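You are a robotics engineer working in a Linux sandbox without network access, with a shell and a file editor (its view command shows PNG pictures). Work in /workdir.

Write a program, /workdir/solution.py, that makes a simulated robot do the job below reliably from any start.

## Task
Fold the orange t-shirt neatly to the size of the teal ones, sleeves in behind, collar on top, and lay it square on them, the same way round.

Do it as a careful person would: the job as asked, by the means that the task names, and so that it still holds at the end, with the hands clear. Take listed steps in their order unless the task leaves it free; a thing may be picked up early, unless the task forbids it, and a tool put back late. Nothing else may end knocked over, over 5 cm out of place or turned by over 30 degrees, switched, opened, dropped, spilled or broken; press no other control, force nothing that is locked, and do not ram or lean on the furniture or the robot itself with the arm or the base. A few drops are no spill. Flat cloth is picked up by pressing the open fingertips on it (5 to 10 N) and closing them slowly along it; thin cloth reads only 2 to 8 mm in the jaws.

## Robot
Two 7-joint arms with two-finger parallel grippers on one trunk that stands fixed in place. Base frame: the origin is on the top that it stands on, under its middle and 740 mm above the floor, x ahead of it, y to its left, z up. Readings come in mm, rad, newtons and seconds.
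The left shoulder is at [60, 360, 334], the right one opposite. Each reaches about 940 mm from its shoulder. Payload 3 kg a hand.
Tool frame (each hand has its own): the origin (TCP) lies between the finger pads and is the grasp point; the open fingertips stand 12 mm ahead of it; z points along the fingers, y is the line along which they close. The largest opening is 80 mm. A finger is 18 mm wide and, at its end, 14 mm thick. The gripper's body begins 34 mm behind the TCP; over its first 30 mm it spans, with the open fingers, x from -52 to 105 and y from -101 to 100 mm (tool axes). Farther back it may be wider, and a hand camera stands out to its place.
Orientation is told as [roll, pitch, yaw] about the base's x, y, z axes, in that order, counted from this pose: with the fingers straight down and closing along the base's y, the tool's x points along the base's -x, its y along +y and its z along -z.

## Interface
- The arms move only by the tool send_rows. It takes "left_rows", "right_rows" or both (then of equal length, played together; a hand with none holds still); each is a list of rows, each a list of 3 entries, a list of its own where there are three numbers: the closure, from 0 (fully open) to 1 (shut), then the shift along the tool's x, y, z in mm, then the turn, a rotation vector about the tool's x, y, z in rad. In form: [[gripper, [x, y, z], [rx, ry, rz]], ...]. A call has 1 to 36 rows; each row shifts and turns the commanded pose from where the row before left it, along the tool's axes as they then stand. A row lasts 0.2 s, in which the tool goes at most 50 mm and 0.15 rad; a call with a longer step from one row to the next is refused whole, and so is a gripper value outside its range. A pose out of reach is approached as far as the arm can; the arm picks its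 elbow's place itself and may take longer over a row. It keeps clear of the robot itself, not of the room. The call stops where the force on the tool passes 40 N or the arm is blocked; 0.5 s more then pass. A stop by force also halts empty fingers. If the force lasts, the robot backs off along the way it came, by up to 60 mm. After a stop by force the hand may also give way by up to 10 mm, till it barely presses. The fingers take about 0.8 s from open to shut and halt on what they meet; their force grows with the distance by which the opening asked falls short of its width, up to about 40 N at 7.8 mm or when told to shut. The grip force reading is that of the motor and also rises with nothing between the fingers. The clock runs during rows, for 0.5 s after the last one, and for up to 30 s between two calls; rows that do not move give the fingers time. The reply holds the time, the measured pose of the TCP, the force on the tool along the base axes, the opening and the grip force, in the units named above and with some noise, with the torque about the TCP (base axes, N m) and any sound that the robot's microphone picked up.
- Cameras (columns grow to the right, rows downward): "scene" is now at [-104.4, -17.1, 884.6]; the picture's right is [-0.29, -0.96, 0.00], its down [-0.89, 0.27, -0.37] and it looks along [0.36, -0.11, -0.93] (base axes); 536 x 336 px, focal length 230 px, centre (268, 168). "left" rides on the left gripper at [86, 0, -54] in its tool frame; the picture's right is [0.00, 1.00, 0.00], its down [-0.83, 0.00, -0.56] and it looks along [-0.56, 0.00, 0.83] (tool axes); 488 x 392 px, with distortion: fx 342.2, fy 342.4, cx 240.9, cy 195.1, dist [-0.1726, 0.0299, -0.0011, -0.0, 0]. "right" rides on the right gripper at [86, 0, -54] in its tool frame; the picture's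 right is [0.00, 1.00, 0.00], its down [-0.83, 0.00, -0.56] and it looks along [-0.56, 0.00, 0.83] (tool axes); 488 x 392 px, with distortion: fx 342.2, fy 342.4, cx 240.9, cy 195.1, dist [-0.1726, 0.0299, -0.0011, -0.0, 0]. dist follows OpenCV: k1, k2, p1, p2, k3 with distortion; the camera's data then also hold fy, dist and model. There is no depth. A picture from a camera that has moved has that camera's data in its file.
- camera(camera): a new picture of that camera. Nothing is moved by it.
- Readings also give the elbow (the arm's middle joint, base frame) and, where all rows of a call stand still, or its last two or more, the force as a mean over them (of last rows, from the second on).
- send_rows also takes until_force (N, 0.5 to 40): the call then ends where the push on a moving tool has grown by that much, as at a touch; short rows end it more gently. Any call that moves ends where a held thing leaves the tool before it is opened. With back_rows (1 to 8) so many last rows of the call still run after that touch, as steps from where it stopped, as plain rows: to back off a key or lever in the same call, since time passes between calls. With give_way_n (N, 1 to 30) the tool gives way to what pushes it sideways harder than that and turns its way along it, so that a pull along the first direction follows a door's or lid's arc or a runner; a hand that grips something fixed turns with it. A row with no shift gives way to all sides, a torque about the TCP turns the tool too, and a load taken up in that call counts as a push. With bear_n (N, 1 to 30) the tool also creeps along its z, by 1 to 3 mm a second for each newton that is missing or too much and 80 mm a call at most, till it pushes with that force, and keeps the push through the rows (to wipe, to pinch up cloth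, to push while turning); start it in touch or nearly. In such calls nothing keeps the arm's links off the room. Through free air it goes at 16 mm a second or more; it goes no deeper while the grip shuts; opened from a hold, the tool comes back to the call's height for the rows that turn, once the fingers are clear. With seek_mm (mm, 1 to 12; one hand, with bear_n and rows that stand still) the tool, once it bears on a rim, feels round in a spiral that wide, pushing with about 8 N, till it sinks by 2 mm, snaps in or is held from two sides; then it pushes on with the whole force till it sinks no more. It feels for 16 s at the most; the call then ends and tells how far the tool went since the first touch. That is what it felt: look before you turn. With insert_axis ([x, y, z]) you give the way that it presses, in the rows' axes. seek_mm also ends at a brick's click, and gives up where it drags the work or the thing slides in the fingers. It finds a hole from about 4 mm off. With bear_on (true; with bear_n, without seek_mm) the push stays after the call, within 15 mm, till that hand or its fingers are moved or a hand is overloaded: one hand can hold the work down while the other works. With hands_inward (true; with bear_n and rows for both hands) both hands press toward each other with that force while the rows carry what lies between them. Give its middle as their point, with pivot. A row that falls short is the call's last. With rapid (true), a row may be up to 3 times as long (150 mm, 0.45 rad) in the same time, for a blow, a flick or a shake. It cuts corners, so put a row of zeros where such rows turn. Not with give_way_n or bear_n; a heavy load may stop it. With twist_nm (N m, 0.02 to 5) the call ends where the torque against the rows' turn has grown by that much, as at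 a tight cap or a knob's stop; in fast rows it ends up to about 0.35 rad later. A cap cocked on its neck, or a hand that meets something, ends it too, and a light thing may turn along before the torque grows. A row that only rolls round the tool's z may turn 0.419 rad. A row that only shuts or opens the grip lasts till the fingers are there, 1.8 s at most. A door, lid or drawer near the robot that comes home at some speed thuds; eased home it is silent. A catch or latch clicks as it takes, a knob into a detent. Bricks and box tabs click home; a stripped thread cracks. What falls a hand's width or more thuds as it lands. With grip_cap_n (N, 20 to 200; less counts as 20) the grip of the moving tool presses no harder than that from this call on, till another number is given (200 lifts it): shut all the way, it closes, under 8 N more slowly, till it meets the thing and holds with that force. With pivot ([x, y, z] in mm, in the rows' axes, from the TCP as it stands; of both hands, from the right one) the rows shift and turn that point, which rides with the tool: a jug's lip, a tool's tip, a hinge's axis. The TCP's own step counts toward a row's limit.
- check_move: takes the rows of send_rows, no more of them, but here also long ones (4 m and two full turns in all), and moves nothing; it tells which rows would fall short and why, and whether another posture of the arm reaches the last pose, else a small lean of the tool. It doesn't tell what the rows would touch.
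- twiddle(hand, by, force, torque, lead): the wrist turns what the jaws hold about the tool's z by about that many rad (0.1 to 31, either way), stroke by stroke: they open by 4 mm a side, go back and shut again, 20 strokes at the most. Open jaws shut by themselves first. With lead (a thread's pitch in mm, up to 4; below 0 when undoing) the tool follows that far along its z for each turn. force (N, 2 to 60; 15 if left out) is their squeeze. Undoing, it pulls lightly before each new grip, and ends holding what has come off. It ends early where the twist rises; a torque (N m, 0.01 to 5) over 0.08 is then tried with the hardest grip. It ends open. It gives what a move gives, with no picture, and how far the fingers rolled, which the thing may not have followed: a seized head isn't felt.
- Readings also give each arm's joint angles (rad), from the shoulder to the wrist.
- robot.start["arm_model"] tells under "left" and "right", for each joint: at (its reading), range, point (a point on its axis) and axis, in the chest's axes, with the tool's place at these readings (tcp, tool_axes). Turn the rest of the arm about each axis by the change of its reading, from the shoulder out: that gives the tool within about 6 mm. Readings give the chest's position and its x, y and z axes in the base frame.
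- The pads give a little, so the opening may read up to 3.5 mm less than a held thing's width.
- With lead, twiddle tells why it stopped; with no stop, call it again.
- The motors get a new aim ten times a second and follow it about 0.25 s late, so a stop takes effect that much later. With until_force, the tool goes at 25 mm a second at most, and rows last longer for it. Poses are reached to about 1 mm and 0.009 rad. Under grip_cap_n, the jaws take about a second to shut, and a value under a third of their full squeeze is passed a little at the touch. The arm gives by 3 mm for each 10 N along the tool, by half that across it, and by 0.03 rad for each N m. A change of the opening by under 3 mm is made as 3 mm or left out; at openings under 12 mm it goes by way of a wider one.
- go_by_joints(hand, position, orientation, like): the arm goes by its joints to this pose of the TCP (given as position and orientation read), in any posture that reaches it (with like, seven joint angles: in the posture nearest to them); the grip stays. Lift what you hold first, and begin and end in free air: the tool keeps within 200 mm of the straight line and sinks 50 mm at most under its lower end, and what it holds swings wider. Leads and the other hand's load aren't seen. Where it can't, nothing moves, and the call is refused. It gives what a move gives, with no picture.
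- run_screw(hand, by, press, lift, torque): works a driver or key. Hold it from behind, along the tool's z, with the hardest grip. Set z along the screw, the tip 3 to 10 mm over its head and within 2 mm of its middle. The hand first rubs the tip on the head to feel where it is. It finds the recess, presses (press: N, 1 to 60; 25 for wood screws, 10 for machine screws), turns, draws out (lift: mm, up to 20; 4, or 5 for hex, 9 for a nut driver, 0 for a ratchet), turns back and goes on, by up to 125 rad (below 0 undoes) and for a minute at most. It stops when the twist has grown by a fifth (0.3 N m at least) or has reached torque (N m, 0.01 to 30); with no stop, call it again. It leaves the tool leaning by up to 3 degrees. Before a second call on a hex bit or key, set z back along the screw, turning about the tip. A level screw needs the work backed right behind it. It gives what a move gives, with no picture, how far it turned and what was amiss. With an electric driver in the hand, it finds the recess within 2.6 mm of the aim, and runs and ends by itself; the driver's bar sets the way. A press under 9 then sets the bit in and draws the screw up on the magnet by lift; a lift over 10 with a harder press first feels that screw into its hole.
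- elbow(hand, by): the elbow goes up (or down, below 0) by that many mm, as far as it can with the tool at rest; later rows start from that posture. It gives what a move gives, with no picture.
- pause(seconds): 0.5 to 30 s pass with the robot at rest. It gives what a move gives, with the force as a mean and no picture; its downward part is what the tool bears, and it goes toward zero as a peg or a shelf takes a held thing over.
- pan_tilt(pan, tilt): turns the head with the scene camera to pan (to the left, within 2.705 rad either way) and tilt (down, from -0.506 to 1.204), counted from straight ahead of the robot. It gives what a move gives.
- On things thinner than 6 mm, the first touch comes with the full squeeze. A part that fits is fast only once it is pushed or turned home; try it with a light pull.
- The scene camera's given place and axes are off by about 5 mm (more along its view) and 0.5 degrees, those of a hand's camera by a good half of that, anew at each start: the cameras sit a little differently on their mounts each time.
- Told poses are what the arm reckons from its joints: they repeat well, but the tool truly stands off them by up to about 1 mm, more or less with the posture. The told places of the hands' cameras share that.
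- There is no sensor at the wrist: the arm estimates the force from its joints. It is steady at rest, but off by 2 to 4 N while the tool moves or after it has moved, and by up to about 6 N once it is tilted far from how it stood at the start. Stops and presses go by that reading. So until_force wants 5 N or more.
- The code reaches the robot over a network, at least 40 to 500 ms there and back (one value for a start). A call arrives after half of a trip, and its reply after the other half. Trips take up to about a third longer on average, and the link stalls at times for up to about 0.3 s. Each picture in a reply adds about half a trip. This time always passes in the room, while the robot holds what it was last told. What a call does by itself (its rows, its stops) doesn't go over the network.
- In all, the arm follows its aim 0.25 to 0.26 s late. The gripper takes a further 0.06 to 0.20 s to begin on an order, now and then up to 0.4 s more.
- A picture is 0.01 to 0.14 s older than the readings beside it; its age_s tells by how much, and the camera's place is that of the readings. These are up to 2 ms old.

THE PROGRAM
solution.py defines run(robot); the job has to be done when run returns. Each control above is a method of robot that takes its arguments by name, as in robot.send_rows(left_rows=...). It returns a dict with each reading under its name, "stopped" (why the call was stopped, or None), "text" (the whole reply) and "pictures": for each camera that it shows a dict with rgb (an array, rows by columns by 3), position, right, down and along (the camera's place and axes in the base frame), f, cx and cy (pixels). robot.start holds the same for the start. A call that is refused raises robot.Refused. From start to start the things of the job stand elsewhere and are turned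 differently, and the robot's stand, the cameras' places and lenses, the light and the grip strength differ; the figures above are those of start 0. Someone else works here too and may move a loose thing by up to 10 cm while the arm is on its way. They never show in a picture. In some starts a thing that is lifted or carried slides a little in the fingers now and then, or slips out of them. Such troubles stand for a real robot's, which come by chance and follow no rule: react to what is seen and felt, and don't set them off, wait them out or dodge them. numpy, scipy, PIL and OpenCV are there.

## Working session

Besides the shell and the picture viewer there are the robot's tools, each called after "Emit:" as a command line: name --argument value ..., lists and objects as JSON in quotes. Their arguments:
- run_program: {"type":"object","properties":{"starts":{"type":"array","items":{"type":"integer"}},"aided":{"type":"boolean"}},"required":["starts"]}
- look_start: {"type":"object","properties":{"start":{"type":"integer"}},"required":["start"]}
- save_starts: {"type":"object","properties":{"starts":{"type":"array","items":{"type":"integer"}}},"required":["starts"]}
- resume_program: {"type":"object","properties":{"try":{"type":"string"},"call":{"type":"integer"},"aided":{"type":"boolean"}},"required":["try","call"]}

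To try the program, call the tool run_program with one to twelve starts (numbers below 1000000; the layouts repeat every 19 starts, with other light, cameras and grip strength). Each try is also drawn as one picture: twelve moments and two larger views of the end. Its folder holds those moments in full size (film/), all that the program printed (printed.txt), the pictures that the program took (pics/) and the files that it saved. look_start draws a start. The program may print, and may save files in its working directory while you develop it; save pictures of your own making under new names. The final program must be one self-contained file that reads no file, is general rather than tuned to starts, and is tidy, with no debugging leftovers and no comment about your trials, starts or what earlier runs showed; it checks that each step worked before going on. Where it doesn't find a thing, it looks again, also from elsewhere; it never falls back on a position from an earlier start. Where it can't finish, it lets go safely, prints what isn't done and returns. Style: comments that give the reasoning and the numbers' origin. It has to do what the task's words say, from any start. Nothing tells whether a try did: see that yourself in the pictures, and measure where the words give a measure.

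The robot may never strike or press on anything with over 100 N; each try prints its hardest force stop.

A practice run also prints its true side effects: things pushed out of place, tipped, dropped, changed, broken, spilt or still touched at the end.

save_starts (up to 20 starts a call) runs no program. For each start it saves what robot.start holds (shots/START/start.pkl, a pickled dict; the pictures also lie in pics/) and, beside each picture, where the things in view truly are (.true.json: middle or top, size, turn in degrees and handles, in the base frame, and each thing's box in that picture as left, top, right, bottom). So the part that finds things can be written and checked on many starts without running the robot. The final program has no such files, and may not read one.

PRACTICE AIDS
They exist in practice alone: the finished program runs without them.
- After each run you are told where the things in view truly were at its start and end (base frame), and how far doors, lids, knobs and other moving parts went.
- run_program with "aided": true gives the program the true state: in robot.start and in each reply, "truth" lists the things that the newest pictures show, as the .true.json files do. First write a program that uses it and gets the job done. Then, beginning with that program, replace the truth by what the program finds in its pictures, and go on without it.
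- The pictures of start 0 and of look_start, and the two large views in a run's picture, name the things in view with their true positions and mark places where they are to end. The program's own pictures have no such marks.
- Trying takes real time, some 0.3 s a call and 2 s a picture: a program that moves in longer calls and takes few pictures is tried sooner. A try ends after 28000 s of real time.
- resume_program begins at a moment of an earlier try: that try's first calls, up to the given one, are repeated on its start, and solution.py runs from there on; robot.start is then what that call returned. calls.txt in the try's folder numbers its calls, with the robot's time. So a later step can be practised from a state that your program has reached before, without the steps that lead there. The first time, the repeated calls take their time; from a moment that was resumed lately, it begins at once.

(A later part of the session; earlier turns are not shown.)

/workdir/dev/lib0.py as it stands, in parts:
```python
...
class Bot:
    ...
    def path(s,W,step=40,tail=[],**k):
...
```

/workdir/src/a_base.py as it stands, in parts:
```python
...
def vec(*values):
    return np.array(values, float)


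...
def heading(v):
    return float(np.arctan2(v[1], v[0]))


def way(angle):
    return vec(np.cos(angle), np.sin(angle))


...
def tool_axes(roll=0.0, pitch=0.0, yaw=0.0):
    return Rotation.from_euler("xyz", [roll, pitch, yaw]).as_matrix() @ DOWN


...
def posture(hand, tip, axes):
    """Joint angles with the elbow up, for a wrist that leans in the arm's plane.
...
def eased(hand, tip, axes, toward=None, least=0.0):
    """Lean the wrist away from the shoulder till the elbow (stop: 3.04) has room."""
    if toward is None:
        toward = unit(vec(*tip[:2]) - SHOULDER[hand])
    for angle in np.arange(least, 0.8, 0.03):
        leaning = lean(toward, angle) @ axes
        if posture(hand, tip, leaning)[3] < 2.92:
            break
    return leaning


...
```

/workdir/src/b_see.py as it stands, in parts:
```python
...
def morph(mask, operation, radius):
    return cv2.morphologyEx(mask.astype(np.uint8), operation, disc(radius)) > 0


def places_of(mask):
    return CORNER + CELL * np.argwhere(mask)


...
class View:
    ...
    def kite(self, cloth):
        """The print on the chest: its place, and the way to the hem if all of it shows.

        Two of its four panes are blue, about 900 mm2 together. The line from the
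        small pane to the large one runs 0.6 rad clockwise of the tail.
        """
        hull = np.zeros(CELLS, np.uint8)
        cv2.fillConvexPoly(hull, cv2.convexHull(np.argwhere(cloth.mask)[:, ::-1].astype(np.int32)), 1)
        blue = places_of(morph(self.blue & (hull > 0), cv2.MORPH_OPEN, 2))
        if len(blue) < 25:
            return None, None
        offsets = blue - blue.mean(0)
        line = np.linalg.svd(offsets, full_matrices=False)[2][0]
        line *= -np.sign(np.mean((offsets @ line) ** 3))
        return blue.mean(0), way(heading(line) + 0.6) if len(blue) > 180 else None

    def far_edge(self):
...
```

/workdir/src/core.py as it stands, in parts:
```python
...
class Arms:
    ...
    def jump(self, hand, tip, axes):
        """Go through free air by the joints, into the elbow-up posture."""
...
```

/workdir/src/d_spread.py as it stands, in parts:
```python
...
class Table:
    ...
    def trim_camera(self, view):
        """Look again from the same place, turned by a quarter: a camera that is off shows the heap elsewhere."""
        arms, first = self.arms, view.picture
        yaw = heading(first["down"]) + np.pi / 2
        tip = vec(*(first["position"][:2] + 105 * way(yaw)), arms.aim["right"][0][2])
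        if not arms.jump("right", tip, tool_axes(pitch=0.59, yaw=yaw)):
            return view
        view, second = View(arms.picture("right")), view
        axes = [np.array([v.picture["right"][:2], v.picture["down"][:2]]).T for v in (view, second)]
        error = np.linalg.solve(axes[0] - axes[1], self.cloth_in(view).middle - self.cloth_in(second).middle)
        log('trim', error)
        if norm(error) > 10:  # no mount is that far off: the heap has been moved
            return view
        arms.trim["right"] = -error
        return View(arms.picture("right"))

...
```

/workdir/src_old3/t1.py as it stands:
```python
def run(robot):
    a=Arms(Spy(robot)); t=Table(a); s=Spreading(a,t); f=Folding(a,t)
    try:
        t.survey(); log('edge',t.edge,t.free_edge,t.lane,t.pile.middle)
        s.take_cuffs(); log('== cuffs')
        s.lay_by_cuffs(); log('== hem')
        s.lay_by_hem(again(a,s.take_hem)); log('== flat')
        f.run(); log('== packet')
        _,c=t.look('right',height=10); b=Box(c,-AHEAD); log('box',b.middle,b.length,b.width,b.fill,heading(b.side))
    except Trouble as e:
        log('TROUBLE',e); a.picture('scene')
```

```bash
cd /workdir/src; cat e_fold.py; cat g_main.py; cat z_dev.py; cat t1.py
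```

```text
# ----------------------------------------------------------------- folding

CREASE = 97.0  # from the shirt's middle: half the width of a teal shirt
SKEW = 8.0     # a sleeve lands this far toward the hem, as hanging draws the creases together there
ROLL = 0.33    # parts the two grippers' bodies at the shoulders and keeps their cameras off the table


class Folding:
    """The shirt lies on its front, collar far: sleeves in, then collar over hem."""

    def __init__(self, arms, table):
        self.arms, self.table = arms, table
        self.neck = None

    def run(self):
        for side in (-1, 1):
            again(self.arms, self.fold_sleeve, side)
        self.fold_over(again(self.arms, self.take_shoulders))

    def measure(self):
        view, cloth = self.table.look("right")
        self.neck, self.turn, misfit = collar(cloth, self.table.lane)
        log('collar', self.neck, self.turn, misfit, view.kite(cloth))
        if view.kite(cloth)[0] is not None:
            raise Trouble("the shirt does not lie on its front")
        if misfit > 7:
            raise Trouble("the collar does not lie flat")
        return cloth

    def upper_part(self, cloth, first, last):
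        """The outline between two distances from the collar: as it lies, and down and across."""
        offset = cloth.outline - self.neck
        down, across = -offset @ way(self.turn), offset @ left_of(way(self.turn))
        part = (down > first) & (down < last)
        return cloth.outline[part], down[part], across[part]

    def fold_sleeve(self, side):
        """The far arm, which has room to lean, turns a sleeve over the back like a page.

        The pinch swings about the crease, a little slack till it is above it so
        that the shirt stays put, and lets go 38 mm up with the flap just taut.
        """
        arms, hand, cloth = self.arms, "left" if side < 0 else "right", self.measure()
        outline, _, across = self.upper_part(cloth, 95, 135)
        inward, reach = -side * left_of(way(self.turn)), (side * across).max()
        if reach < 150:
            raise Trouble("a sleeve lies under the shirt")
        edge = outline[np.argmax(side * across)]
        log('sleeve', side, reach, edge)
        arms.park(other(hand))
        arms.hover(hand, edge + 16 * inward, inward, 0.0)
        self.table.check_unmoved(hand, cloth, edge)
        arms.scoop(hand, edge + 16 * inward, inward, 44)
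        crease, radius = edge + (reach - CREASE) * inward, reach - 38 - CREASE - 6
        axes, arc = arms.aim[hand][1], []
        for part in np.linspace(0, 1, 7)[1:]:
            angle = part * (np.pi - np.arcsin(min(35 / radius, 1)))
            r = radius * (1 - 0.15 * max(np.sin(2 * angle), 0))
            arc.append(((*(crease - r * np.cos(angle) * inward - SKEW * part * way(self.turn)), 3 + r * np.sin(angle)),
                        lean(inward, 0.6 * part) @ axes))
        arms.carry({hand: arc}, 35)
        end = arms.aim[hand][0]
        arms.move({hand: [(None, None, 36.0), (end + [*(20 * inward), 30],), (end + [*(30 * inward), 90], axes)]})

    def take_shoulders(self):
        """Straddle the shoulder line just inside each crease, deep enough to catch the flap."""
        arms, table = self.arms, self.table
        cloth = self.measure()
        _, _, across = self.upper_part(cloth, 35, 90)
        creases = {hand: np.median(side * across[side * across > 0]) for hand, side in SIDE.items()}
        log('creases', creases)
        ahead = way(self.turn)
        places = {hand: self.neck - 37 * ahead + side * min(creases[hand] - 14, 65) * left_of(ahead)
                  for hand, side in SIDE.items()}
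        for hand in ("right", "left"):
            arms.jump(hand, (*(places[hand] + [0, SIDE[hand] * 70]), 170), self.rolled(hand))
        table.check_unmoved("left", cloth, places["left"])
        arms.move({hand: [((*places[hand], 90), self.rolled(hand))] for hand in SIDE})
        arms.pinch(places, 74)
        return norm(places["left"] - places["right"]) / 2

    @staticmethod
    def rolled(hand):
        return lean(vec(0, SIDE[hand]), ROLL) @ tool_axes(yaw=SIDE[hand] * CAMERA_OUT)

    def fold_over(self, half):
        """Hang the strip, so that its flaps fall shut; lay the hem down near, and the collar on it.

        The hands go out till half of the length lies, and come back on an arc
        about that fold. At the end the fingers point away from the robot, so
        that the shoulders come out of them flat.
        """
        arms, table = self.arms, self.table
        hem, tilt = np.clip(265, table.edge - 240, table.edge - 205), 0.25
        if not table.free_edge:
            hem, tilt = table.edge - 290, 0.0
        hem, x = max(hem, 135), arms.aim["left"][0][0]
        arms.carry(side_by_side(arms, [(x - 5, half, 60), ((x + hem) / 2 + 20, half, 250)], self.neck[1], ROLL))
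        for pace, points in ((36, [(50, 445, tilt), (0, 440, tilt), (0, 435, tilt)]),
                             (30, [(10, 405, tilt), (70, 345, tilt), (200, 235, tilt), (290, 155, tilt)]),
                             (30, [(230, 180, tilt), (185, 160, 0.35), (125, 105, 0.35)]),
                             (24, [(80, 65, 0.1), (50, 45, -0.3), (28, 32, -0.5)])):
            points = [(hem + x, half, z, least) for x, z, least in points]
            arms.carry(side_by_side(arms, points, table.clear_of_pile(185), ROLL), pace)
        arms.yielding({hand: [(None, None, 30.0)] for hand in SIDE})
        arms.yielding({hand: [(arms.aim[hand][0] + [-20, 0, 0],)] for hand in SIDE})
        clear = {hand: arms.aim[hand][0] + [10, side * 25, 90] for hand, side in SIDE.items()}
        arms.move({hand: [(tip, eased(hand, tip, self.rolled(hand), AHEAD))] for hand, tip in clear.items()}, slack=60)


# ------------------------------------------------------------------ the job

def put_down(arms, table):
    """Free both hands, leaving the shirt on the table."""
    high = [hand for hand in SIDE if arms.holds(hand) and arms.aim[hand][0][2] > 60]
    for hand in SIDE:
        if hand not in high[-1:]:
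            arms.yielding({hand: [(None, None, 44.0)]})
            arms.yielding({hand: [(arms.aim[hand][0] + [10, SIDE[hand] * 40, 90 * (arms.aim[hand][0][2] < 200)],)]})
    for hand in high[-1:]:
        arms.park(other(hand))
        x, y = min(table.edge - 140, 330), table.lane + 30 * SIDE[hand]
        axes = tool_axes(yaw=SIDE[hand] * CAMERA_OUT)
        arms.yielding({hand: [(tip, eased(hand, tip, axes)) for tip in
                              (vec(max(x, 300), y, 560), vec(x, y + 80, 480), vec(x, y - 120, 60))]})
        arms.let_go([hand])


# ---- development only
import time as _t
def log(*a):
    with open('log.txt','a') as f: print(*a,file=f)
class Spy:
    def __init__(s,r): s._r=r; s.start=r.start; s.Refused=r.Refused; s.t0=_t.time()
    def __getattr__(s,n):
        f=getattr(s._r,n)
        def g(**k):
            try: L=f(**k)
            except s._r.Refused as e: log('REFUSED',n,k.get('hand'),np.round(k.get('position',0)),str(e)[:160]); raise
            if n=='camera':
                for t in L.get('truth') or []:
                    if 'orange' in t['name']: log('pic',k['camera'],[[int(x) for x in p] for p in t['own_corners']],t['neck'],t['lies_open'],t['top_z']); break
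                else: log('pic',k['camera'])
            elif n=='check_move':
                if 'every row is in reach' not in L['text']: log('CANT',L['text'][:250].replace('\n',' '))
            else:
                hs=[h for h in SIDE if h+'_rows' in k or k.get('hand')==h]
                def one(h):
                    q=L[h+'_joint angles']; R=tool_axes(*L[h+'_orientation'])
                    return '%s %s F%.0f g%.1f u%.0f q%s'%(h[0],np.round(vec(*L[h+'_position'])+12*R[:,2]).astype(int),L[h+'_ft_force'][2],L[h+'_finger_gap'],-10+316*np.sin(q[1])*np.cos(q[0]),np.round(q,1))
                log('jump' if n=='go_by_joints' else n[:4],'t=%.1f r=%.0f'%(L['time'],_t.time()-s.t0),*map(one,hs),(L['stopped'] or '')[:90],*[l[:230] for l in L['text'].split('\n') if 'short' in l])
            return L
        return g
def run(robot):
    a=Arms(Spy(robot)); t=Table(a); s=Spreading(a,t); f=Folding(a,t); p=Placing(a,t)
    try:
        t.survey(); log('edge',t.edge,t.free_edge,t.lane,t.pile.middle)
        s.take_cuffs(); log('== cuffs')
        s.lay_by_cuffs(); log('== hem')
        s.lay_by_hem(again(a,s.take_hem)); log('== flat')
        f.run(); log('== packet')
        p.run(); log('== done')
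    except Trouble as e:
        log('TROUBLE',e); a.picture('scene')
```

```bash
cd /workdir/src; cat f_place.py
```

```text
# ---------------------------------------------------------- onto the pile

GYRATION = 77.0  # of a folded shirt that slides: its mean distance from its middle
BITE = 42.0      # a scoop ends this far inside the edge
ROOM = 228.0     # between the shoulder and a towing hand that leans by 0.6 rad


def swing(offset, path):
    """The turn, step by step, of a thing that is towed along a path by a point off its middle."""
    angles = [heading(offset)]
    for step in np.diff(path, axis=0):
        angles.append(angles[-1] + left_of(way(angles[-1])) @ step / (norm(offset) + GYRATION ** 2 / norm(offset)))
    return np.array(angles) - angles[0]


def turned(v, angle):
    return norm(v) * way(heading(v) + angle)


def through(*places):
    """A path through places in steps of at most 25 mm."""
    return np.vstack([places[0]] + [np.linspace(a, b, int(norm(b - a) / 25) + 2)[1:] for a, b in zip(places, places[1:])])


class Placing:
    """Hung from one hand the folded shirt would fall open, so it is towed by an edge."""

    def __init__(self, arms, table):
        self.arms, self.table = arms, table
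        self.top = -AHEAD  # where its collar points

    def run(self):
        again(self.arms, self.bring)
        for _ in range(3):
            if again(self.arms, self.square_up):
                return
        _, packet = self.on_pile()
        if self.misfit(packet) > 22:
            raise Trouble("the folded shirt does not lie square on the pile")

    def measure(self, view):
        cloth = self.table.cloth_in(view)
        if cloth.area < 8000:
            raise Trouble("the folded shirt is not where it was laid")
        packet, pile = Box(cloth, self.top), self.table.pile
        self.top = packet.top
        log('packet', packet.middle.round(), packet.length.round(), packet.width.round(), round(packet.fill, 2), np.degrees(heading(packet.side)).round(),
            'pile', pile.middle.round(), pile.length.round(), pile.width.round(), np.degrees(heading(pile.side)).round(), 'kite', view.kite(cloth))
        return cloth, packet

    def take_edge(self, hand, cloth, grip, outward, floor):
        """Scoop up all layers of an edge: the outer finger starts 8 mm clear of it and scrapes."""
        arms = self.arms
        ray = grip + np.arange(0, 90, CELL)[:, None] * outward
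        edge = ray[np.argmin(at(cloth.mask, ray))]
        arms.hover(hand, edge - 20 * outward, outward, 0.0, (0, 0.35, -0.35))
        self.table.check_unmoved(hand, cloth, edge)
        # Tipped outward, the outer finger reaches the ground first; beside the pile there is no room for that.
        tipped = 0.1 * (floor > 0 or self.table.pile.outside(edge + 60 * outward) > 30)
        arms.move({hand: [(None, lean(outward, tipped) @ arms.aim[hand][1], 56.0)]})
        arms.scoop(hand, edge - 20 * outward, -outward, 56, floor)
        if arms.gap(hand) < 4:  # all layers read 7 to 8 mm
            raise Missed("the pinch holds the top layer alone")

    def tow(self, hand, outward, path, turns, heights):
        """Follow a path with the held edge, then unroll it outward from the opening fingers."""
        arms = self.arms
        yaw = heading(arms.aim[hand][1][:, 1]) - np.pi / 2
        points = []
        for place, turn, z in zip(path, turns, heights):
            tip, out = vec(*place, z), turned(outward, turn)
            away = left_of(out) * np.sign(left_of(out) @ (place - SHOULDER[hand]))
            points.append((tip, eased(hand, tip, lean(out, 0.2) @ tool_axes(yaw=yaw + turn), away)))
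        arms.carry({hand: points}, 26)
        arms.yielding({hand: [(tip + [*(20 * out), 2], None, 50.0, 4), (tip + [*(35 * out), 20],)]})
        arms.move({hand: [(tip + [*(35 * out), 100],)]}, slack=40)

    def route(self, packet, offset, bend):
        """The hand's way to the pile, round the left arm's foot; it ends at an angle to the held point."""
        pile, shoulder = self.table.pile, SHOULDER["left"]
        final = turned(offset, heading(pile.side) - heading(packet.side))
        start, goal = packet.middle + offset, pile.middle + final
        toward = turned(unit(final), bend)
        via = [goal - min(190, norm(goal - start) / 2) * toward]
        room = min(ROOM + 25 * (pile.middle[0] < 200), norm(goal - shoulder))
        if np.linalg.norm(through(via[0], goal) - shoulder, axis=1).min() < room - 1:
            first, last = (heading(end - shoulder) + sign * np.arccos(min(room / norm(end - shoulder), 1))
                           for end, sign in ((start, 1), (goal, -1)))
            via = [shoulder + room * way(angle) for angle in (min(first, last - 0.1), last)]
        path = through(start, *via, goal + 8 * unit(goal - via[-1])) - shoulder
        return shoulder + path * np.maximum(room / np.linalg.norm(path, axis=1), 1)[:, None]

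    def plan(self, packet):
        """Where to hold the side, and how to end the way, so that the shirt trails in square.

        Swinging costs a little too, as it shears the folds.
        """
        turn = wrap(heading(self.table.pile.side) - heading(packet.side))
        plans = []
        for shift in np.arange(-20, 51, 5):
            offset = (packet.width / 2 - BITE) * packet.side + shift * packet.top
            for bend in np.arange(-0.6, 0.61, 0.1):
                swings = swing(offset, self.route(packet, offset, bend))
                plans.append((abs(swings[-1] - turn) + 0.15 * abs(np.diff(swings)).sum() + 0.002 * abs(shift), bend, offset))
        return min(plans, key=lambda plan: plan[0])[1:]

    def bring(self):
        """Tow the shirt by the side that faces the pile, lifting that side over the pile's edge."""
        arms, table = self.arms, self.table
        table.find_pile()
        pile = table.pile
        cloth, packet = self.measure(table.look("right", table.clear_of_pile(185), 10)[0])
        bend, offset = self.plan(packet)
        arms.park("right")
        self.take_edge("left", cloth, packet.middle + offset, packet.side, 0.0)
        offset = arms.aim["left"][0][:2] - packet.middle
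        path = self.route(packet, offset, bend)
        left = np.cumsum(np.linalg.norm(np.diff(path[::-1], axis=0, prepend=path[-1:]), axis=1))[::-1]
        turns = swing(offset, path)
        log('plan', bend, offset, np.degrees(turns).round())
        turns += (wrap(heading(pile.side) - heading(packet.side)) - turns[-1]) * np.clip(1 - left / 250, 0, 1)
        lift = np.interp(np.minimum.accumulate(pile.outside(path)), [45, 145], [102, 26])
        heights = np.minimum(lift, np.interp(left, [0, 35, 95], [PILE_TOP + 14, 72, 105]))
        heights = np.minimum(heights, 15 + 0.9 * (left[0] - left))
        self.top = pile.top
        self.tow("left", packet.side, path[1:], turns[1:], heights[1:])

    def on_pile(self):
        """Look at the shirt on the pile; teal that shows beyond the pile's old place tells that it has moved."""
        table, pile = self.table, self.table.pile
        view = table.view_from("left" if pile.middle[1] > 60 else "right", *pile.middle, 400, PILE_TOP + 2)
        teal = places_of(morph(view.teal, cv2.MORPH_OPEN, 2)) - pile.middle
        for axis, size in ((pile.top, pile.length), (pile.side, pile.width)):
            for direction in (axis, -axis):
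                beyond = np.sort(teal @ direction)[-60:] - size / 2
                if len(beyond) == 60 and beyond[0] > 8:
                    pile.middle = pile.middle + beyond[30] * direction
        return self.measure(view)

    def misfit(self, packet):
        """How far the worst corner lies from the pile's, along either of its edges."""
        pile = self.table.pile
        return abs((packet.corners() - pile.corners()) @ np.array([pile.top, pile.side]).T).max()

    def square_up(self):
        """True if the shirt lies square; else give it the one short pull that mends the most.

        A pull f at r from the middle shifts it by f and turns it by r x f / GYRATION^2.
        A turn is weighed by what it does 100 mm out, and cloth can't be pushed.
        """
        arms, pile = self.arms, self.table.pile
        cloth, packet = self.on_pile()
        turn = wrap(heading(pile.side) - heading(packet.side))
        wanted = vec(*(pile.middle - packet.middle), 100 * turn)
        log('misfit', self.misfit(packet), wanted)
        if norm(wanted) < 13:
            return True
        pulls = []
        for outward, deep, wide in ((packet.side, packet.width, packet.length), (packet.top, packet.length, packet.width)):
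            for out in (outward, -outward):
                for part in (-0.3, -0.15, 0, 0.15, 0.3):
                    offset = (deep / 2 - BITE) * out + part * wide * left_of(out)
                    effect = np.vstack([np.eye(2), 100 * left_of(offset) / GYRATION ** 2])
                    for angle in np.arange(-1.0, 1.01, 0.2):
                        pull = turned(out, angle)
                        pull *= max(wanted @ (effect @ pull), 0) / norm(effect @ pull) ** 2
                        cost = norm(wanted - effect @ pull) + 2 * abs(angle) + 4 * (out @ packet.top > 0.9)
                        pulls.append((cost, offset, out, pull))
        hand = "left" if pile.middle[1] > 60 else "right"
        for cost, offset, out, pull in sorted(pulls, key=lambda p: p[0]):
            if arms.grips(hand, packet.middle + offset, out, 0.0):
                break
        log('pull', cost, offset, out, pull)
        if cost > norm(wanted) - 3:
            return self.misfit(packet) <= 22
        self.take_edge(hand, cloth, packet.middle + offset, out, PILE_TOP)
        turn = left_of(offset) @ pull / GYRATION ** 2
        start, shift = arms.aim[hand][0][:2], pull + turn * left_of(offset)
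        parts = vec(0.2, 0.6, 1)
        self.tow(hand, out, start + parts[:, None] * (shift + 6 * unit(shift)), parts * turn, PILE_TOP + vec(16, 22, 14))
        return False
```

```bash
cd /workdir; cp -r src src_old4; cd src
python - <<'EOF'
import re
def sub(path, old, new):
    s=open(path).read()
    assert s.count(old)==1, (path, old[:50], s.count(old))
    open(path,'w').write(s.replace(old,new))

sub('a_base.py','''    """Lean the wrist away from the shoulder till the elbow (stop: 3.04) has room."""''',
 '''    """Lean the wrist away from the shoulder till the elbow (stop: 3.04) and the wrist (stop: -0.4) have room."""''')
sub('a_base.py','''        if posture(hand, tip, leaning)[3] < 2.92:
''','''        joints = posture(hand, tip, leaning)
        if joints[3] < 2.92 and joints[5] > -0.15:
''')
sub('b_see.py','''        blue = places_of(morph(self.blue & (hull > 0), cv2.MORPH_OPEN, 2))
''','''        panes = morph(self.blue & (hull > 0), cv2.MORPH_OPEN, 2)
        blue = places_of(panes)
''')
sub('b_see.py','''        return blue.mean(0), way(heading(line) + 0.6) if len(blue) > 180 else None
''','''        both = len(blue) > 110 and np.ptp(offsets @ line) > 38 and (len(blue) > 180 or ndimage.label(panes)[1] > 1)
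        return blue.mean(0), way(heading(line) + 0.6) if both else None
''')
sub('d_spread.py','''        yaw = heading(first["down"]) + np.pi / 2
        tip = vec(*(first["position"][:2] + 105 * way(yaw)), arms.aim["right"][0][2])
        if not arms.jump("right", tip, tool_axes(pitch=0.59, yaw=yaw)):
            return view
''','''        height = arms.aim["right"][0][2]
        yaws = heading(first["down"]) + np.pi + vec(1.5, -1.2, 1.0, -0.8)
        if not any(arms.jump("right", (*(first["position"][:2] + 105 * way(yaw)), height), tool_axes(pitch=0.59, yaw=yaw))
                   for yaw in yaws):
            return view
''')
EOF
python - <<'EOF'
import json,glob
import numpy as np
import sys
sys.path.insert(0,'/workdir/src')
exec(open('/workdir/src/a_base.py').read())
R=tool_axes(pitch=0.59,yaw=0)
print('cam pos',R@[86,0,-54-12],'down',R@[-0.83,0,-0.56],'along',R@[-0.56,0,0.83], 'right',R@[0,1,0])
EOF
cat /workdir/dev/fp.py; ls /workdir/runs | tail -20
```

```text
cam pos [-34.74107089   0.         102.68913279] down [1.00124294 0.         0.00354713] along [ 0.00354713  0.         -1.00124294] right [0. 1. 0.]
import sys,glob,re
from u import *
# first pinch: overhead picture and hover picture, with the fingers
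sys.path.insert(0,'/workdir/src'); from core import tool_axes
run=sys.argv[1]; ims=[]
for s in sys.argv[2].split(','):
    d=f'/workdir/runs/{run}_start{s}'
    ps=sorted(glob.glob(d+'/pics/*_right.png'))
    cams=[loadpic(p) for p in ps]
    k=[i for i,c in enumerate(cams) if c['position'][2]<260][0]
    c=cams[k]
    # tool axes from the camera's axes
    r,dn,al=(np.array(c[q]) for q in ('right','down','along'))
    X=-.83*dn-.56*al; Z=-.56*dn+.83*al; Y=r
    tip=np.array(c['position'])-86*X+66*Z
    box=(tip[0]-70,tip[0]+70,tip[1]-50,tip[1]+110); res=.42
    im=top(c,*box,res,4); f=lambda q:(int((box[3]-q[1])/res),int((box[1]-q[0])/res))
    for sg in (1,-1):
        cv2.polylines(im,[np.array([f(tip+sg*u*Y+v*X) for u,v in ((21,-9),(35,-9),(35,9),(21,9))])],True,(0,0,255),1)
    cv2.putText(im,s,(3,16),0,.6,(0,0,255),2); ims.append(im[:330,:378])
save('/tmp/m0.png',tile(ims,4))
054_start1
055_start1
056_start0
056_start12
056_start14
056_start16
056_start17
056_start2
056_start3
056_start4
056_start5
056_start6
056_start7
056_start9
057_start0
057_start10
057_start12
057_start14
057_start4
057_start7
```

```bash
cd /workdir/runs/056_start3; head -20 log.txt | cut -c1-200; ls pics | head -20; python - <<'EOF'
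import json,glob
for p in sorted(glob.glob('pics/*right.json'))[:6]:
    j=json.load(open(p)); print(p,{k:j[k] for k in j if k in('position','along','down')})
EOF
cd /workdir/dev; python fp.py 056 0,7,9,14,17,16,2,3,5,6,12
```

```text
pan_ t=1.5 r=1 
jump t=4.2 r=4 r [ 440 -480  320] F0 g79.9 u-143 q[-0.3 -0.5 -0.   2.5 -0.   1.1 -0.8] 
jump t=6.6 r=7 l [401 460 400] F-2 g79.9 u-78 q[-0.3 -0.2 -0.   2.1 -0.   1.9  0. ] 
pic left [[302, 23, 3], [253, -15, 2], [213, 48, 1], [318, -114, 2]] [216.0, -50.0, 2.0] 0.22 65.0
jump t=9.5 r=12 l [440 480 320] F-0 g79.9 u-143 q[-0.3 -0.5 -0.   2.5 -0.   1.1 -0.8] 
jump t=12.7 r=15 r [395   0 441] F1 g79.9 u20 q[0.3 0.1 0.4 1.6 0.3 1.9 0.7] 
pic right [[302, 23, 3], [253, -15, 2], [213, 48, 1], [318, -114, 2]] [216.0, -50.0, 2.0] 0.22 65.0
pic scene [[302, 23, 3], [253, -15, 2], [213, 48, 1], [318, -114, 2]] [216.0, -50.0, 2.0] 0.22 65.0
edge 496.0 True 0.0 [290.33210532 486.12427387]
pic right [[302, 23, 3], [253, -15, 2], [213, 48, 1], [318, -114, 2]] [216.0, -50.0, 2.0] 0.22 65.0
jump t=16.2 r=22 r [367  -6 381] F2 g79.9 u-5 q[0.3 0.  0.4 1.9 0.4 1.7 0.6] 
pic right [[302, 23, 3], [253, -15, 2], [213, 48, 1], [318, -114, 2]] [216.0, -50.0, 2.0] 0.22 65.0
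jump t=19.5 r=26 r [333  98 380] F-1 g79.9 u22 q[ 1.2  0.3 -0.1  1.5 -0.2  1.9 -0.5] 
pic right [[302, 23, 3], [253, -15, 2], [213, 48, 1], [318, -114, 2]] [216.0, -50.0, 2.0] 0.22 65.0
trim [ 5.77075953 -0.78488709]
pic right [[302, 23, 3], [253, -15, 2], [213, 48, 1], [318, -114, 2]] [216.0, -50.0, 2.0] 0.22 65.0
jump t=24.1 r=33 r [ 322 -100  130] F2 g79.9 u-39 q[ 0.8 -0.1 -0.   2.8  0.   0.5 -1.3] 
pic right [[302, 23, 3], [253, -15, 2], [213, 48, 1], [318, -114, 2]] [216.0, -50.0, 2.0] 0.22 65.0
send t=26.7 r=44 r [322 -99  15] F0 g42.0 u57 q[ 0.8  0.3  0.   2.8  0.   0.1 -1.3] 
send t=28.4 r=71 r [323 -99   4] F9 g41.9 u67 q[ 0.8  0.3  0.   2.8  0.   0.  -1.3] 
000_left.json
000_left.png
000_right.json
000_right.png
000_scene.json
000_scene.png
005_left.json
005_left.png
009_right.json
009_right.png
010_scene.json
010_scene.png
011_right.json
011_right.png
013_right.json
013_right.png
016_right.json
016_right.png
017_right.json
017_right.png
pics/000_right.json {'position': [511.1, -99.6, 367.9], 'down': [0.8266, -0.0013, 0.5628], 'along': [0.5628, 0.0012, -0.8266]}
pics/009_right.json {'position': [361.2, -1.1, 542.5], 'down': [1.0, 0.0026, 0.0081], 'along': [0.0081, 0.0036, -1.0]}
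pics/011_right.json {'position': [361.2, -1.2, 542.6], 'down': [1.0, 0.0026, 0.0085], 'along': [0.0085, 0.0039, -1.0]}
pics/013_right.json {'position': [333.0, -7.0, 482.6], 'down': [1.0, 0.003, 0.0085], 'along': [0.0085, 0.0039, -1.0]}
pics/016_right.json {'position': [333.7, 62.0, 482.4], 'down': [-0.0014, 0.9999, 0.0125], 'along': [-0.0002, 0.0125, -0.9999]}
pics/017_right.json {'position': [333.6, 62.0, 482.4], 'down': [-0.001, 0.9999, 0.0126], 'along': [-0.0003, 0.0126, -0.9999]}
```

View /tmp/m0.png

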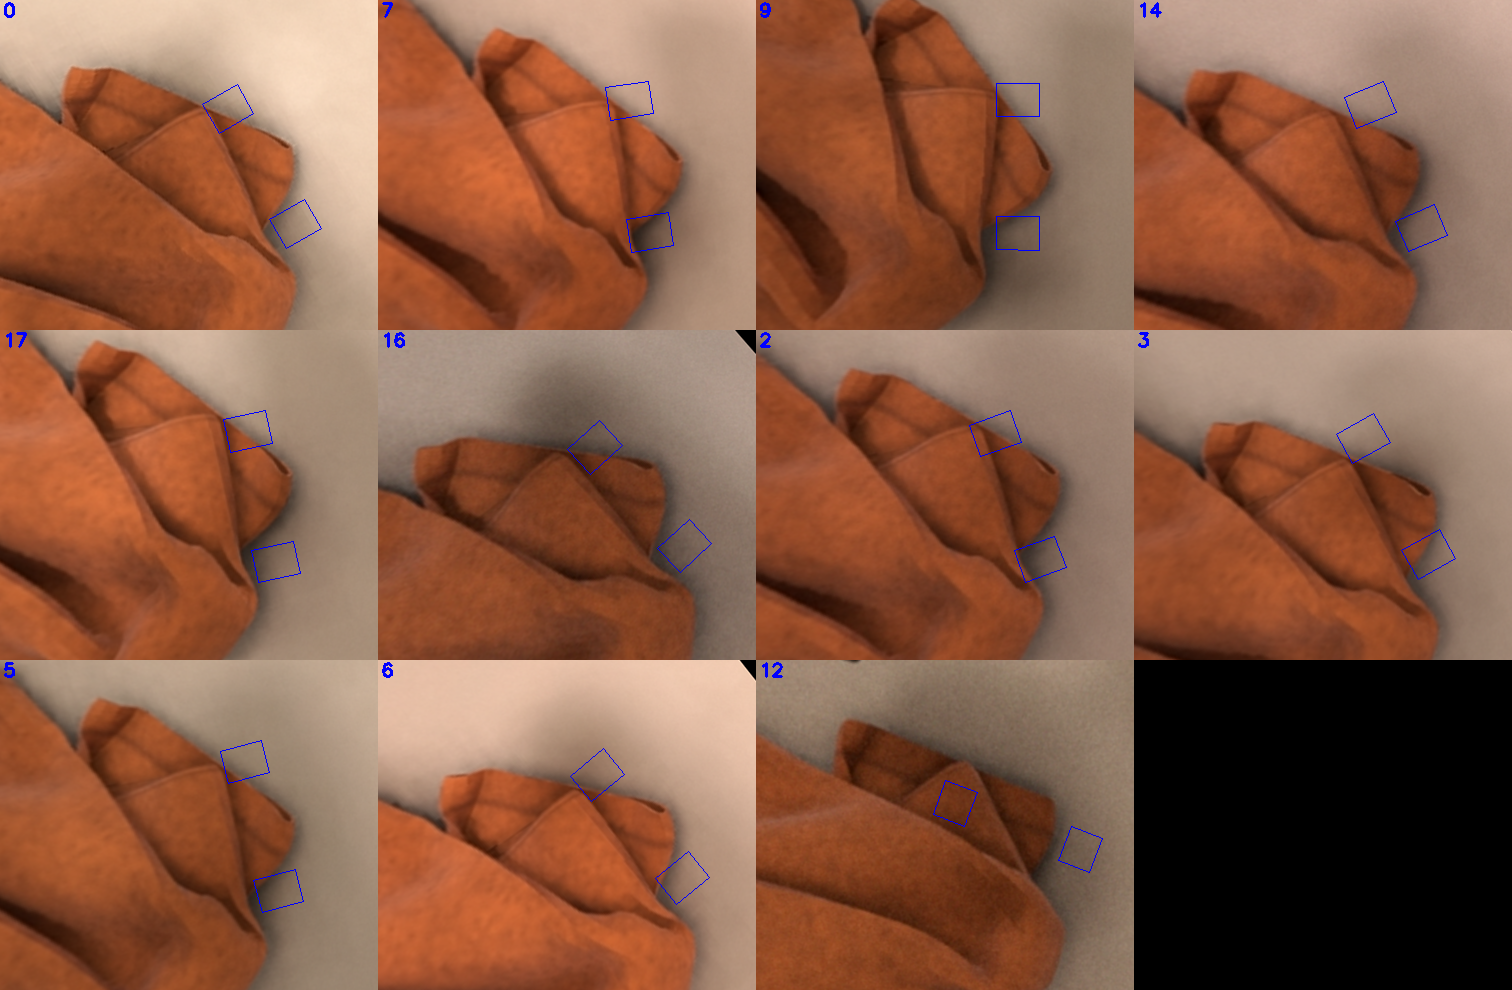

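```bash
cd /workdir; ls shots | head -30; python - <<'EOF'
import json,glob
for s in range(19):
    things={}
    for p in glob.glob(f'shots/{s}/pics/*.true.json')+glob.glob(f'shots/{s}/*.true.json'):
        j=json.load(open(p))
        j=j if isinstance(j,list) else j.get('things',j)
        for t in j:
            things[t['name']]=t
    print(s,'; '.join('%s %s %s'%(n[:18],[int(v) for v in (t.get('middle') or t.get('top') or [0])],[int(v) for v in t.get('size',[])]) for n,t in things.items() if 'teal' not in n))
EOF
```

```text
0
1
10
11
12
13
14
15
16
17
18
2
3
4
5
6
7
8
9
0 orange t-shirt [0] []
1 orange t-shirt [0] []
2 orange t-shirt [0] []
3 orange t-shirt [0] []
4 orange t-shirt [0] []; nail brush [0] [95, 36, 34]; bar of soap [0] [87, 57, 30]
5 orange t-shirt [0] []
6 orange t-shirt [0] []
7 orange t-shirt [0] []
8 orange t-shirt [0] []
9 orange t-shirt [0] []
10 orange t-shirt [0] []
11 orange t-shirt [0] []
12 orange t-shirt [0] []
13 orange t-shirt [0] []
14 orange t-shirt [0] []
15 orange t-shirt [0] []
16 orange t-shirt [0] []
17 orange t-shirt [0] []
18 orange t-shirt [0] []
```

```bash
cd /workdir/dev; cat wg.py; python wg.py 056 2,3,5,6 4
```

```text
import sys,glob,re,json
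from u import *
# wedge views: wg.py run starts [maxn]
run=sys.argv[1]; ims=[]; n=int(sys.argv[3]) if len(sys.argv)>3 else 1
for s in sys.argv[2].split(','):
    d=f'/workdir/runs/{run}_start{s}'
    ps=[p for p in sorted(glob.glob(d+'/pics/*_left.png')) if int(p.split('/')[-1][:3])>15]
    cams=[(p,loadpic(p)) for p in ps]; cams=[(p,c) for p,c in cams if c['position'][2]>400 and abs(c['position'][1])<150][:n]
    for p,c in cams:
        y=c['position'][1]; x=320; box=(x-150,x+150,y-400,y+160); res=1.4
        im=top(c,*box,res,4)[:213,:399]; cv2.putText(im,s+'/'+p.split('/')[-1][:3],(3,16),0,.5,(0,0,255),1); ims.append(np.ascontiguousarray(im))
save('/tmp/m0.png',tile(ims,4))
```

View /tmp/m0.png

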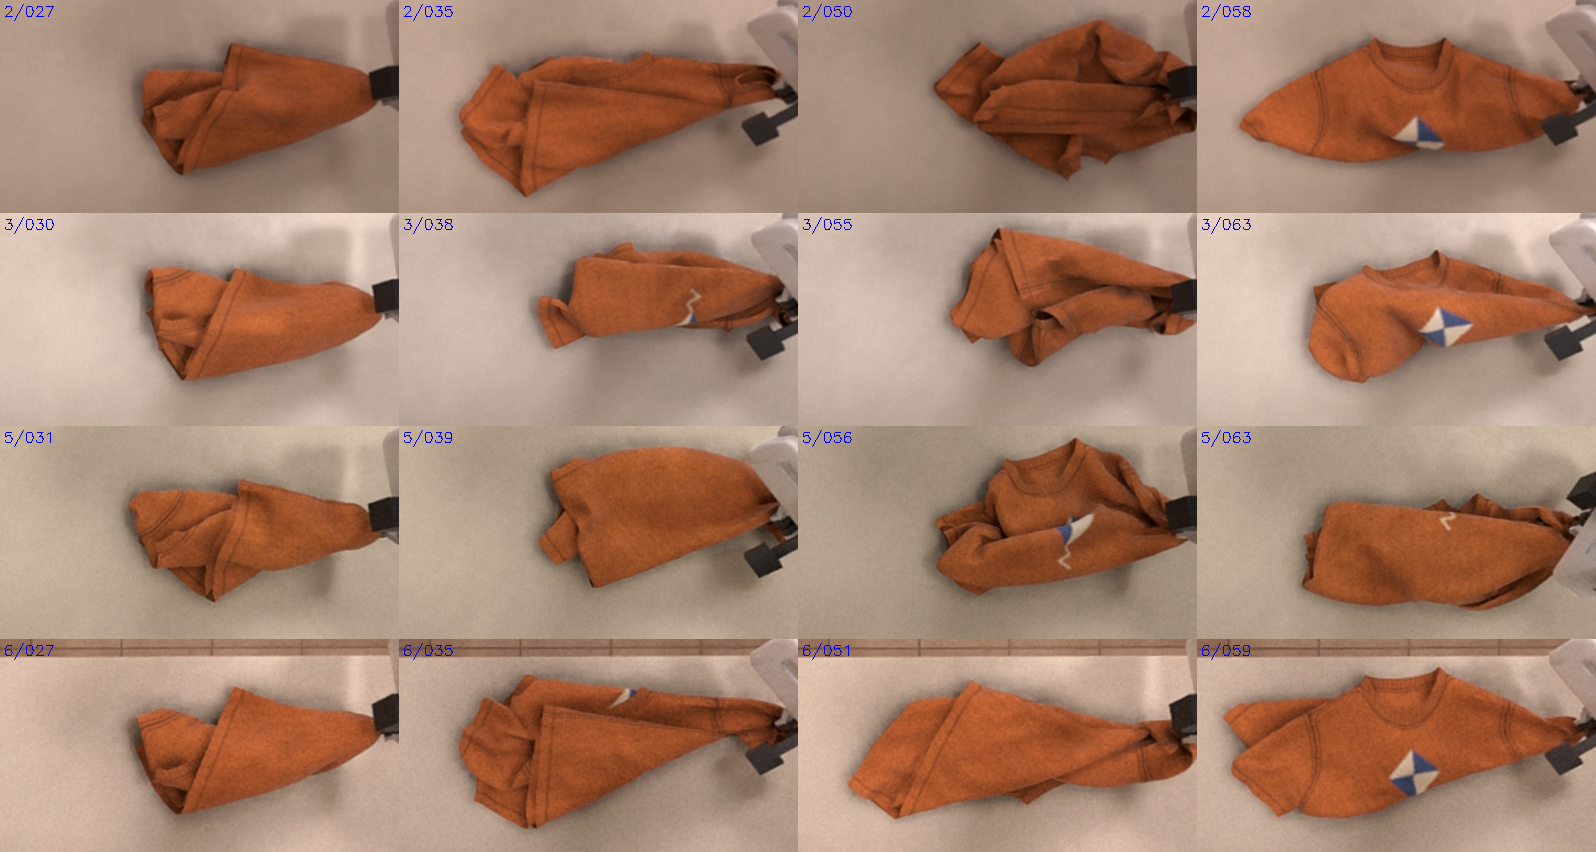

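```bash
cd /workdir/dev; sed -i 's/\[:n\]$/[(int(sys.argv[4]) if len(sys.argv)>4 else 0):n]/' wg.py; python wg.py 056 2,3,5,6 8 4; for s in 2 3 5 6; do echo == $s; grep -E "wedge|TROUBLE" ../runs/056_start$s/log.txt | cut -c1-150; done; python - <<'EOF'
import json,glob
p=glob.glob('/workdir/shots/4/pics/*scene.true.json')[0]
print(open(p).read()[:1500])
EOF
```

```text
== 2
wedge None None [301.62290619  -0.3147802 ] False 0.0
wedge None None [307.12767031 111.93838847] False -2.6
wedge None None [349.2922619    5.91152595] False 0.0
wedge [ 282.95238095 -122.61904762] None [294.64013973 136.56462362] False -2.6
wedge None None [335.66742519 111.96324582] False 0.0
wedge [363.38636364 -89.57954545] None [293.15244243 143.53199306] False -2.6
wedge None None [416.48453869 -46.28336407] False 0.0
wedge [ 277.7184466  -110.39805825] [-0.99942412  0.03393278] [311.14819526 130.46553739] True -2.6
TROUBLE no second sleeve shows
== 3
wedge None None [376.27376718  -6.18339412] False 0.0
wedge None None [334.70202815   1.99397991] False -2.6
wedge None None [327.86700296 -16.15808695] False 0.0
wedge [ 310.75524476 -149.9020979 ] None [280.15235868  39.88265623] False -2.6
wedge None None [266.89234081  -2.48305025] False 0.0
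wedge [ 295.71653543 -161.24409449] None [412.93371347 115.52505652] False -2.6
wedge None None [409.37887479  67.90977531] False 0.0
wedge [427.33333333 -30.26666667] None [296.14213512 169.88129557] False -2.6
TROUBLE no second sleeve shows
== 5
wedge None None [356.75476523 -22.13591173] False 0.0
wedge None None [307.51748558 -38.3345972 ] False -2.6
wedge [ 322.95 -215.8 ] None [272.93089259 -36.38538387] False 0.0
wedge None None [247.67227293  10.92543942] False -0.7
wedge None None [314.08873901 -66.25117613] False 0.0
wedge None None [296.78771843  91.92531075] False -2.6
wedge [ 268.33333333 -184.86111111] None [366.97837015  61.20679249] False 0.0
wedge None None [340.36435144  83.1459181 ] False -0.7
TROUBLE no second sleeve shows
== 6
wedge None None [317.36493727   7.6409735 ] False 0.0
wedge None None [318.96092727 113.93024155] False -2.6
wedge None None [267.41515254 127.60545825] False 0.0
wedge [ 278.85393258 -102.86516854] None [361.79025713 161.14594617] False -2.6
wedge [312.72727273 -65.2034632 ] [ 0.39324205 -0.91943498] [361.52463225  94.58982492] False 0.0
wedge [299.88695652 -64.82608696] [ 0.33787407 -0.94119133] [302.9053998  89.8686362] False -0.7
wedge None None [297.91572439 -28.15644068] False 0.0
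wedge [ 333.25252525 -200.61616162] [-0.31505846  0.94907227] [297.08299459 129.5307483 ] False -2.6
TROUBLE no second sleeve shows
{"time_s": 0.0, "things": [{"name": "orange t-shirt", "centre": [150.0, 89.0, 22.0], "corners": [[38.0, 93.0, 15.0], [135.0, -5.0, 16.0], [260.0, 99.0, 11.0], [118.0, 213.0, 5.0]], "top_z": 65.0, "own_corners": [[96.0, 76.0, 3.0], [155.0, 94.0, 2.0], [170.0, 22.0, 1.0], [129.0, 210.0, 2.0]], "lies_open": 0.22, "neck": [201.0, 114.0, 2.0], "box": [225, 168, 274, 217]}, {"name": "nail brush", "centre": [560.0, 510.0, 17.0], "size": [95.0, 36.0, 34.0], "yaw": -78.0, "tilt": 0, "foot_top_z": [0.0, 34.0], "box": [171, 108, 190, 118]}, {"name": "bar of soap", "centre": [535.0, 640.0, 15.0], "size": [87.0, 57.0, 30.0], "yaw": -20.0, "tilt": 0, "foot_top_z": [0.0, 30.0]}]}
```

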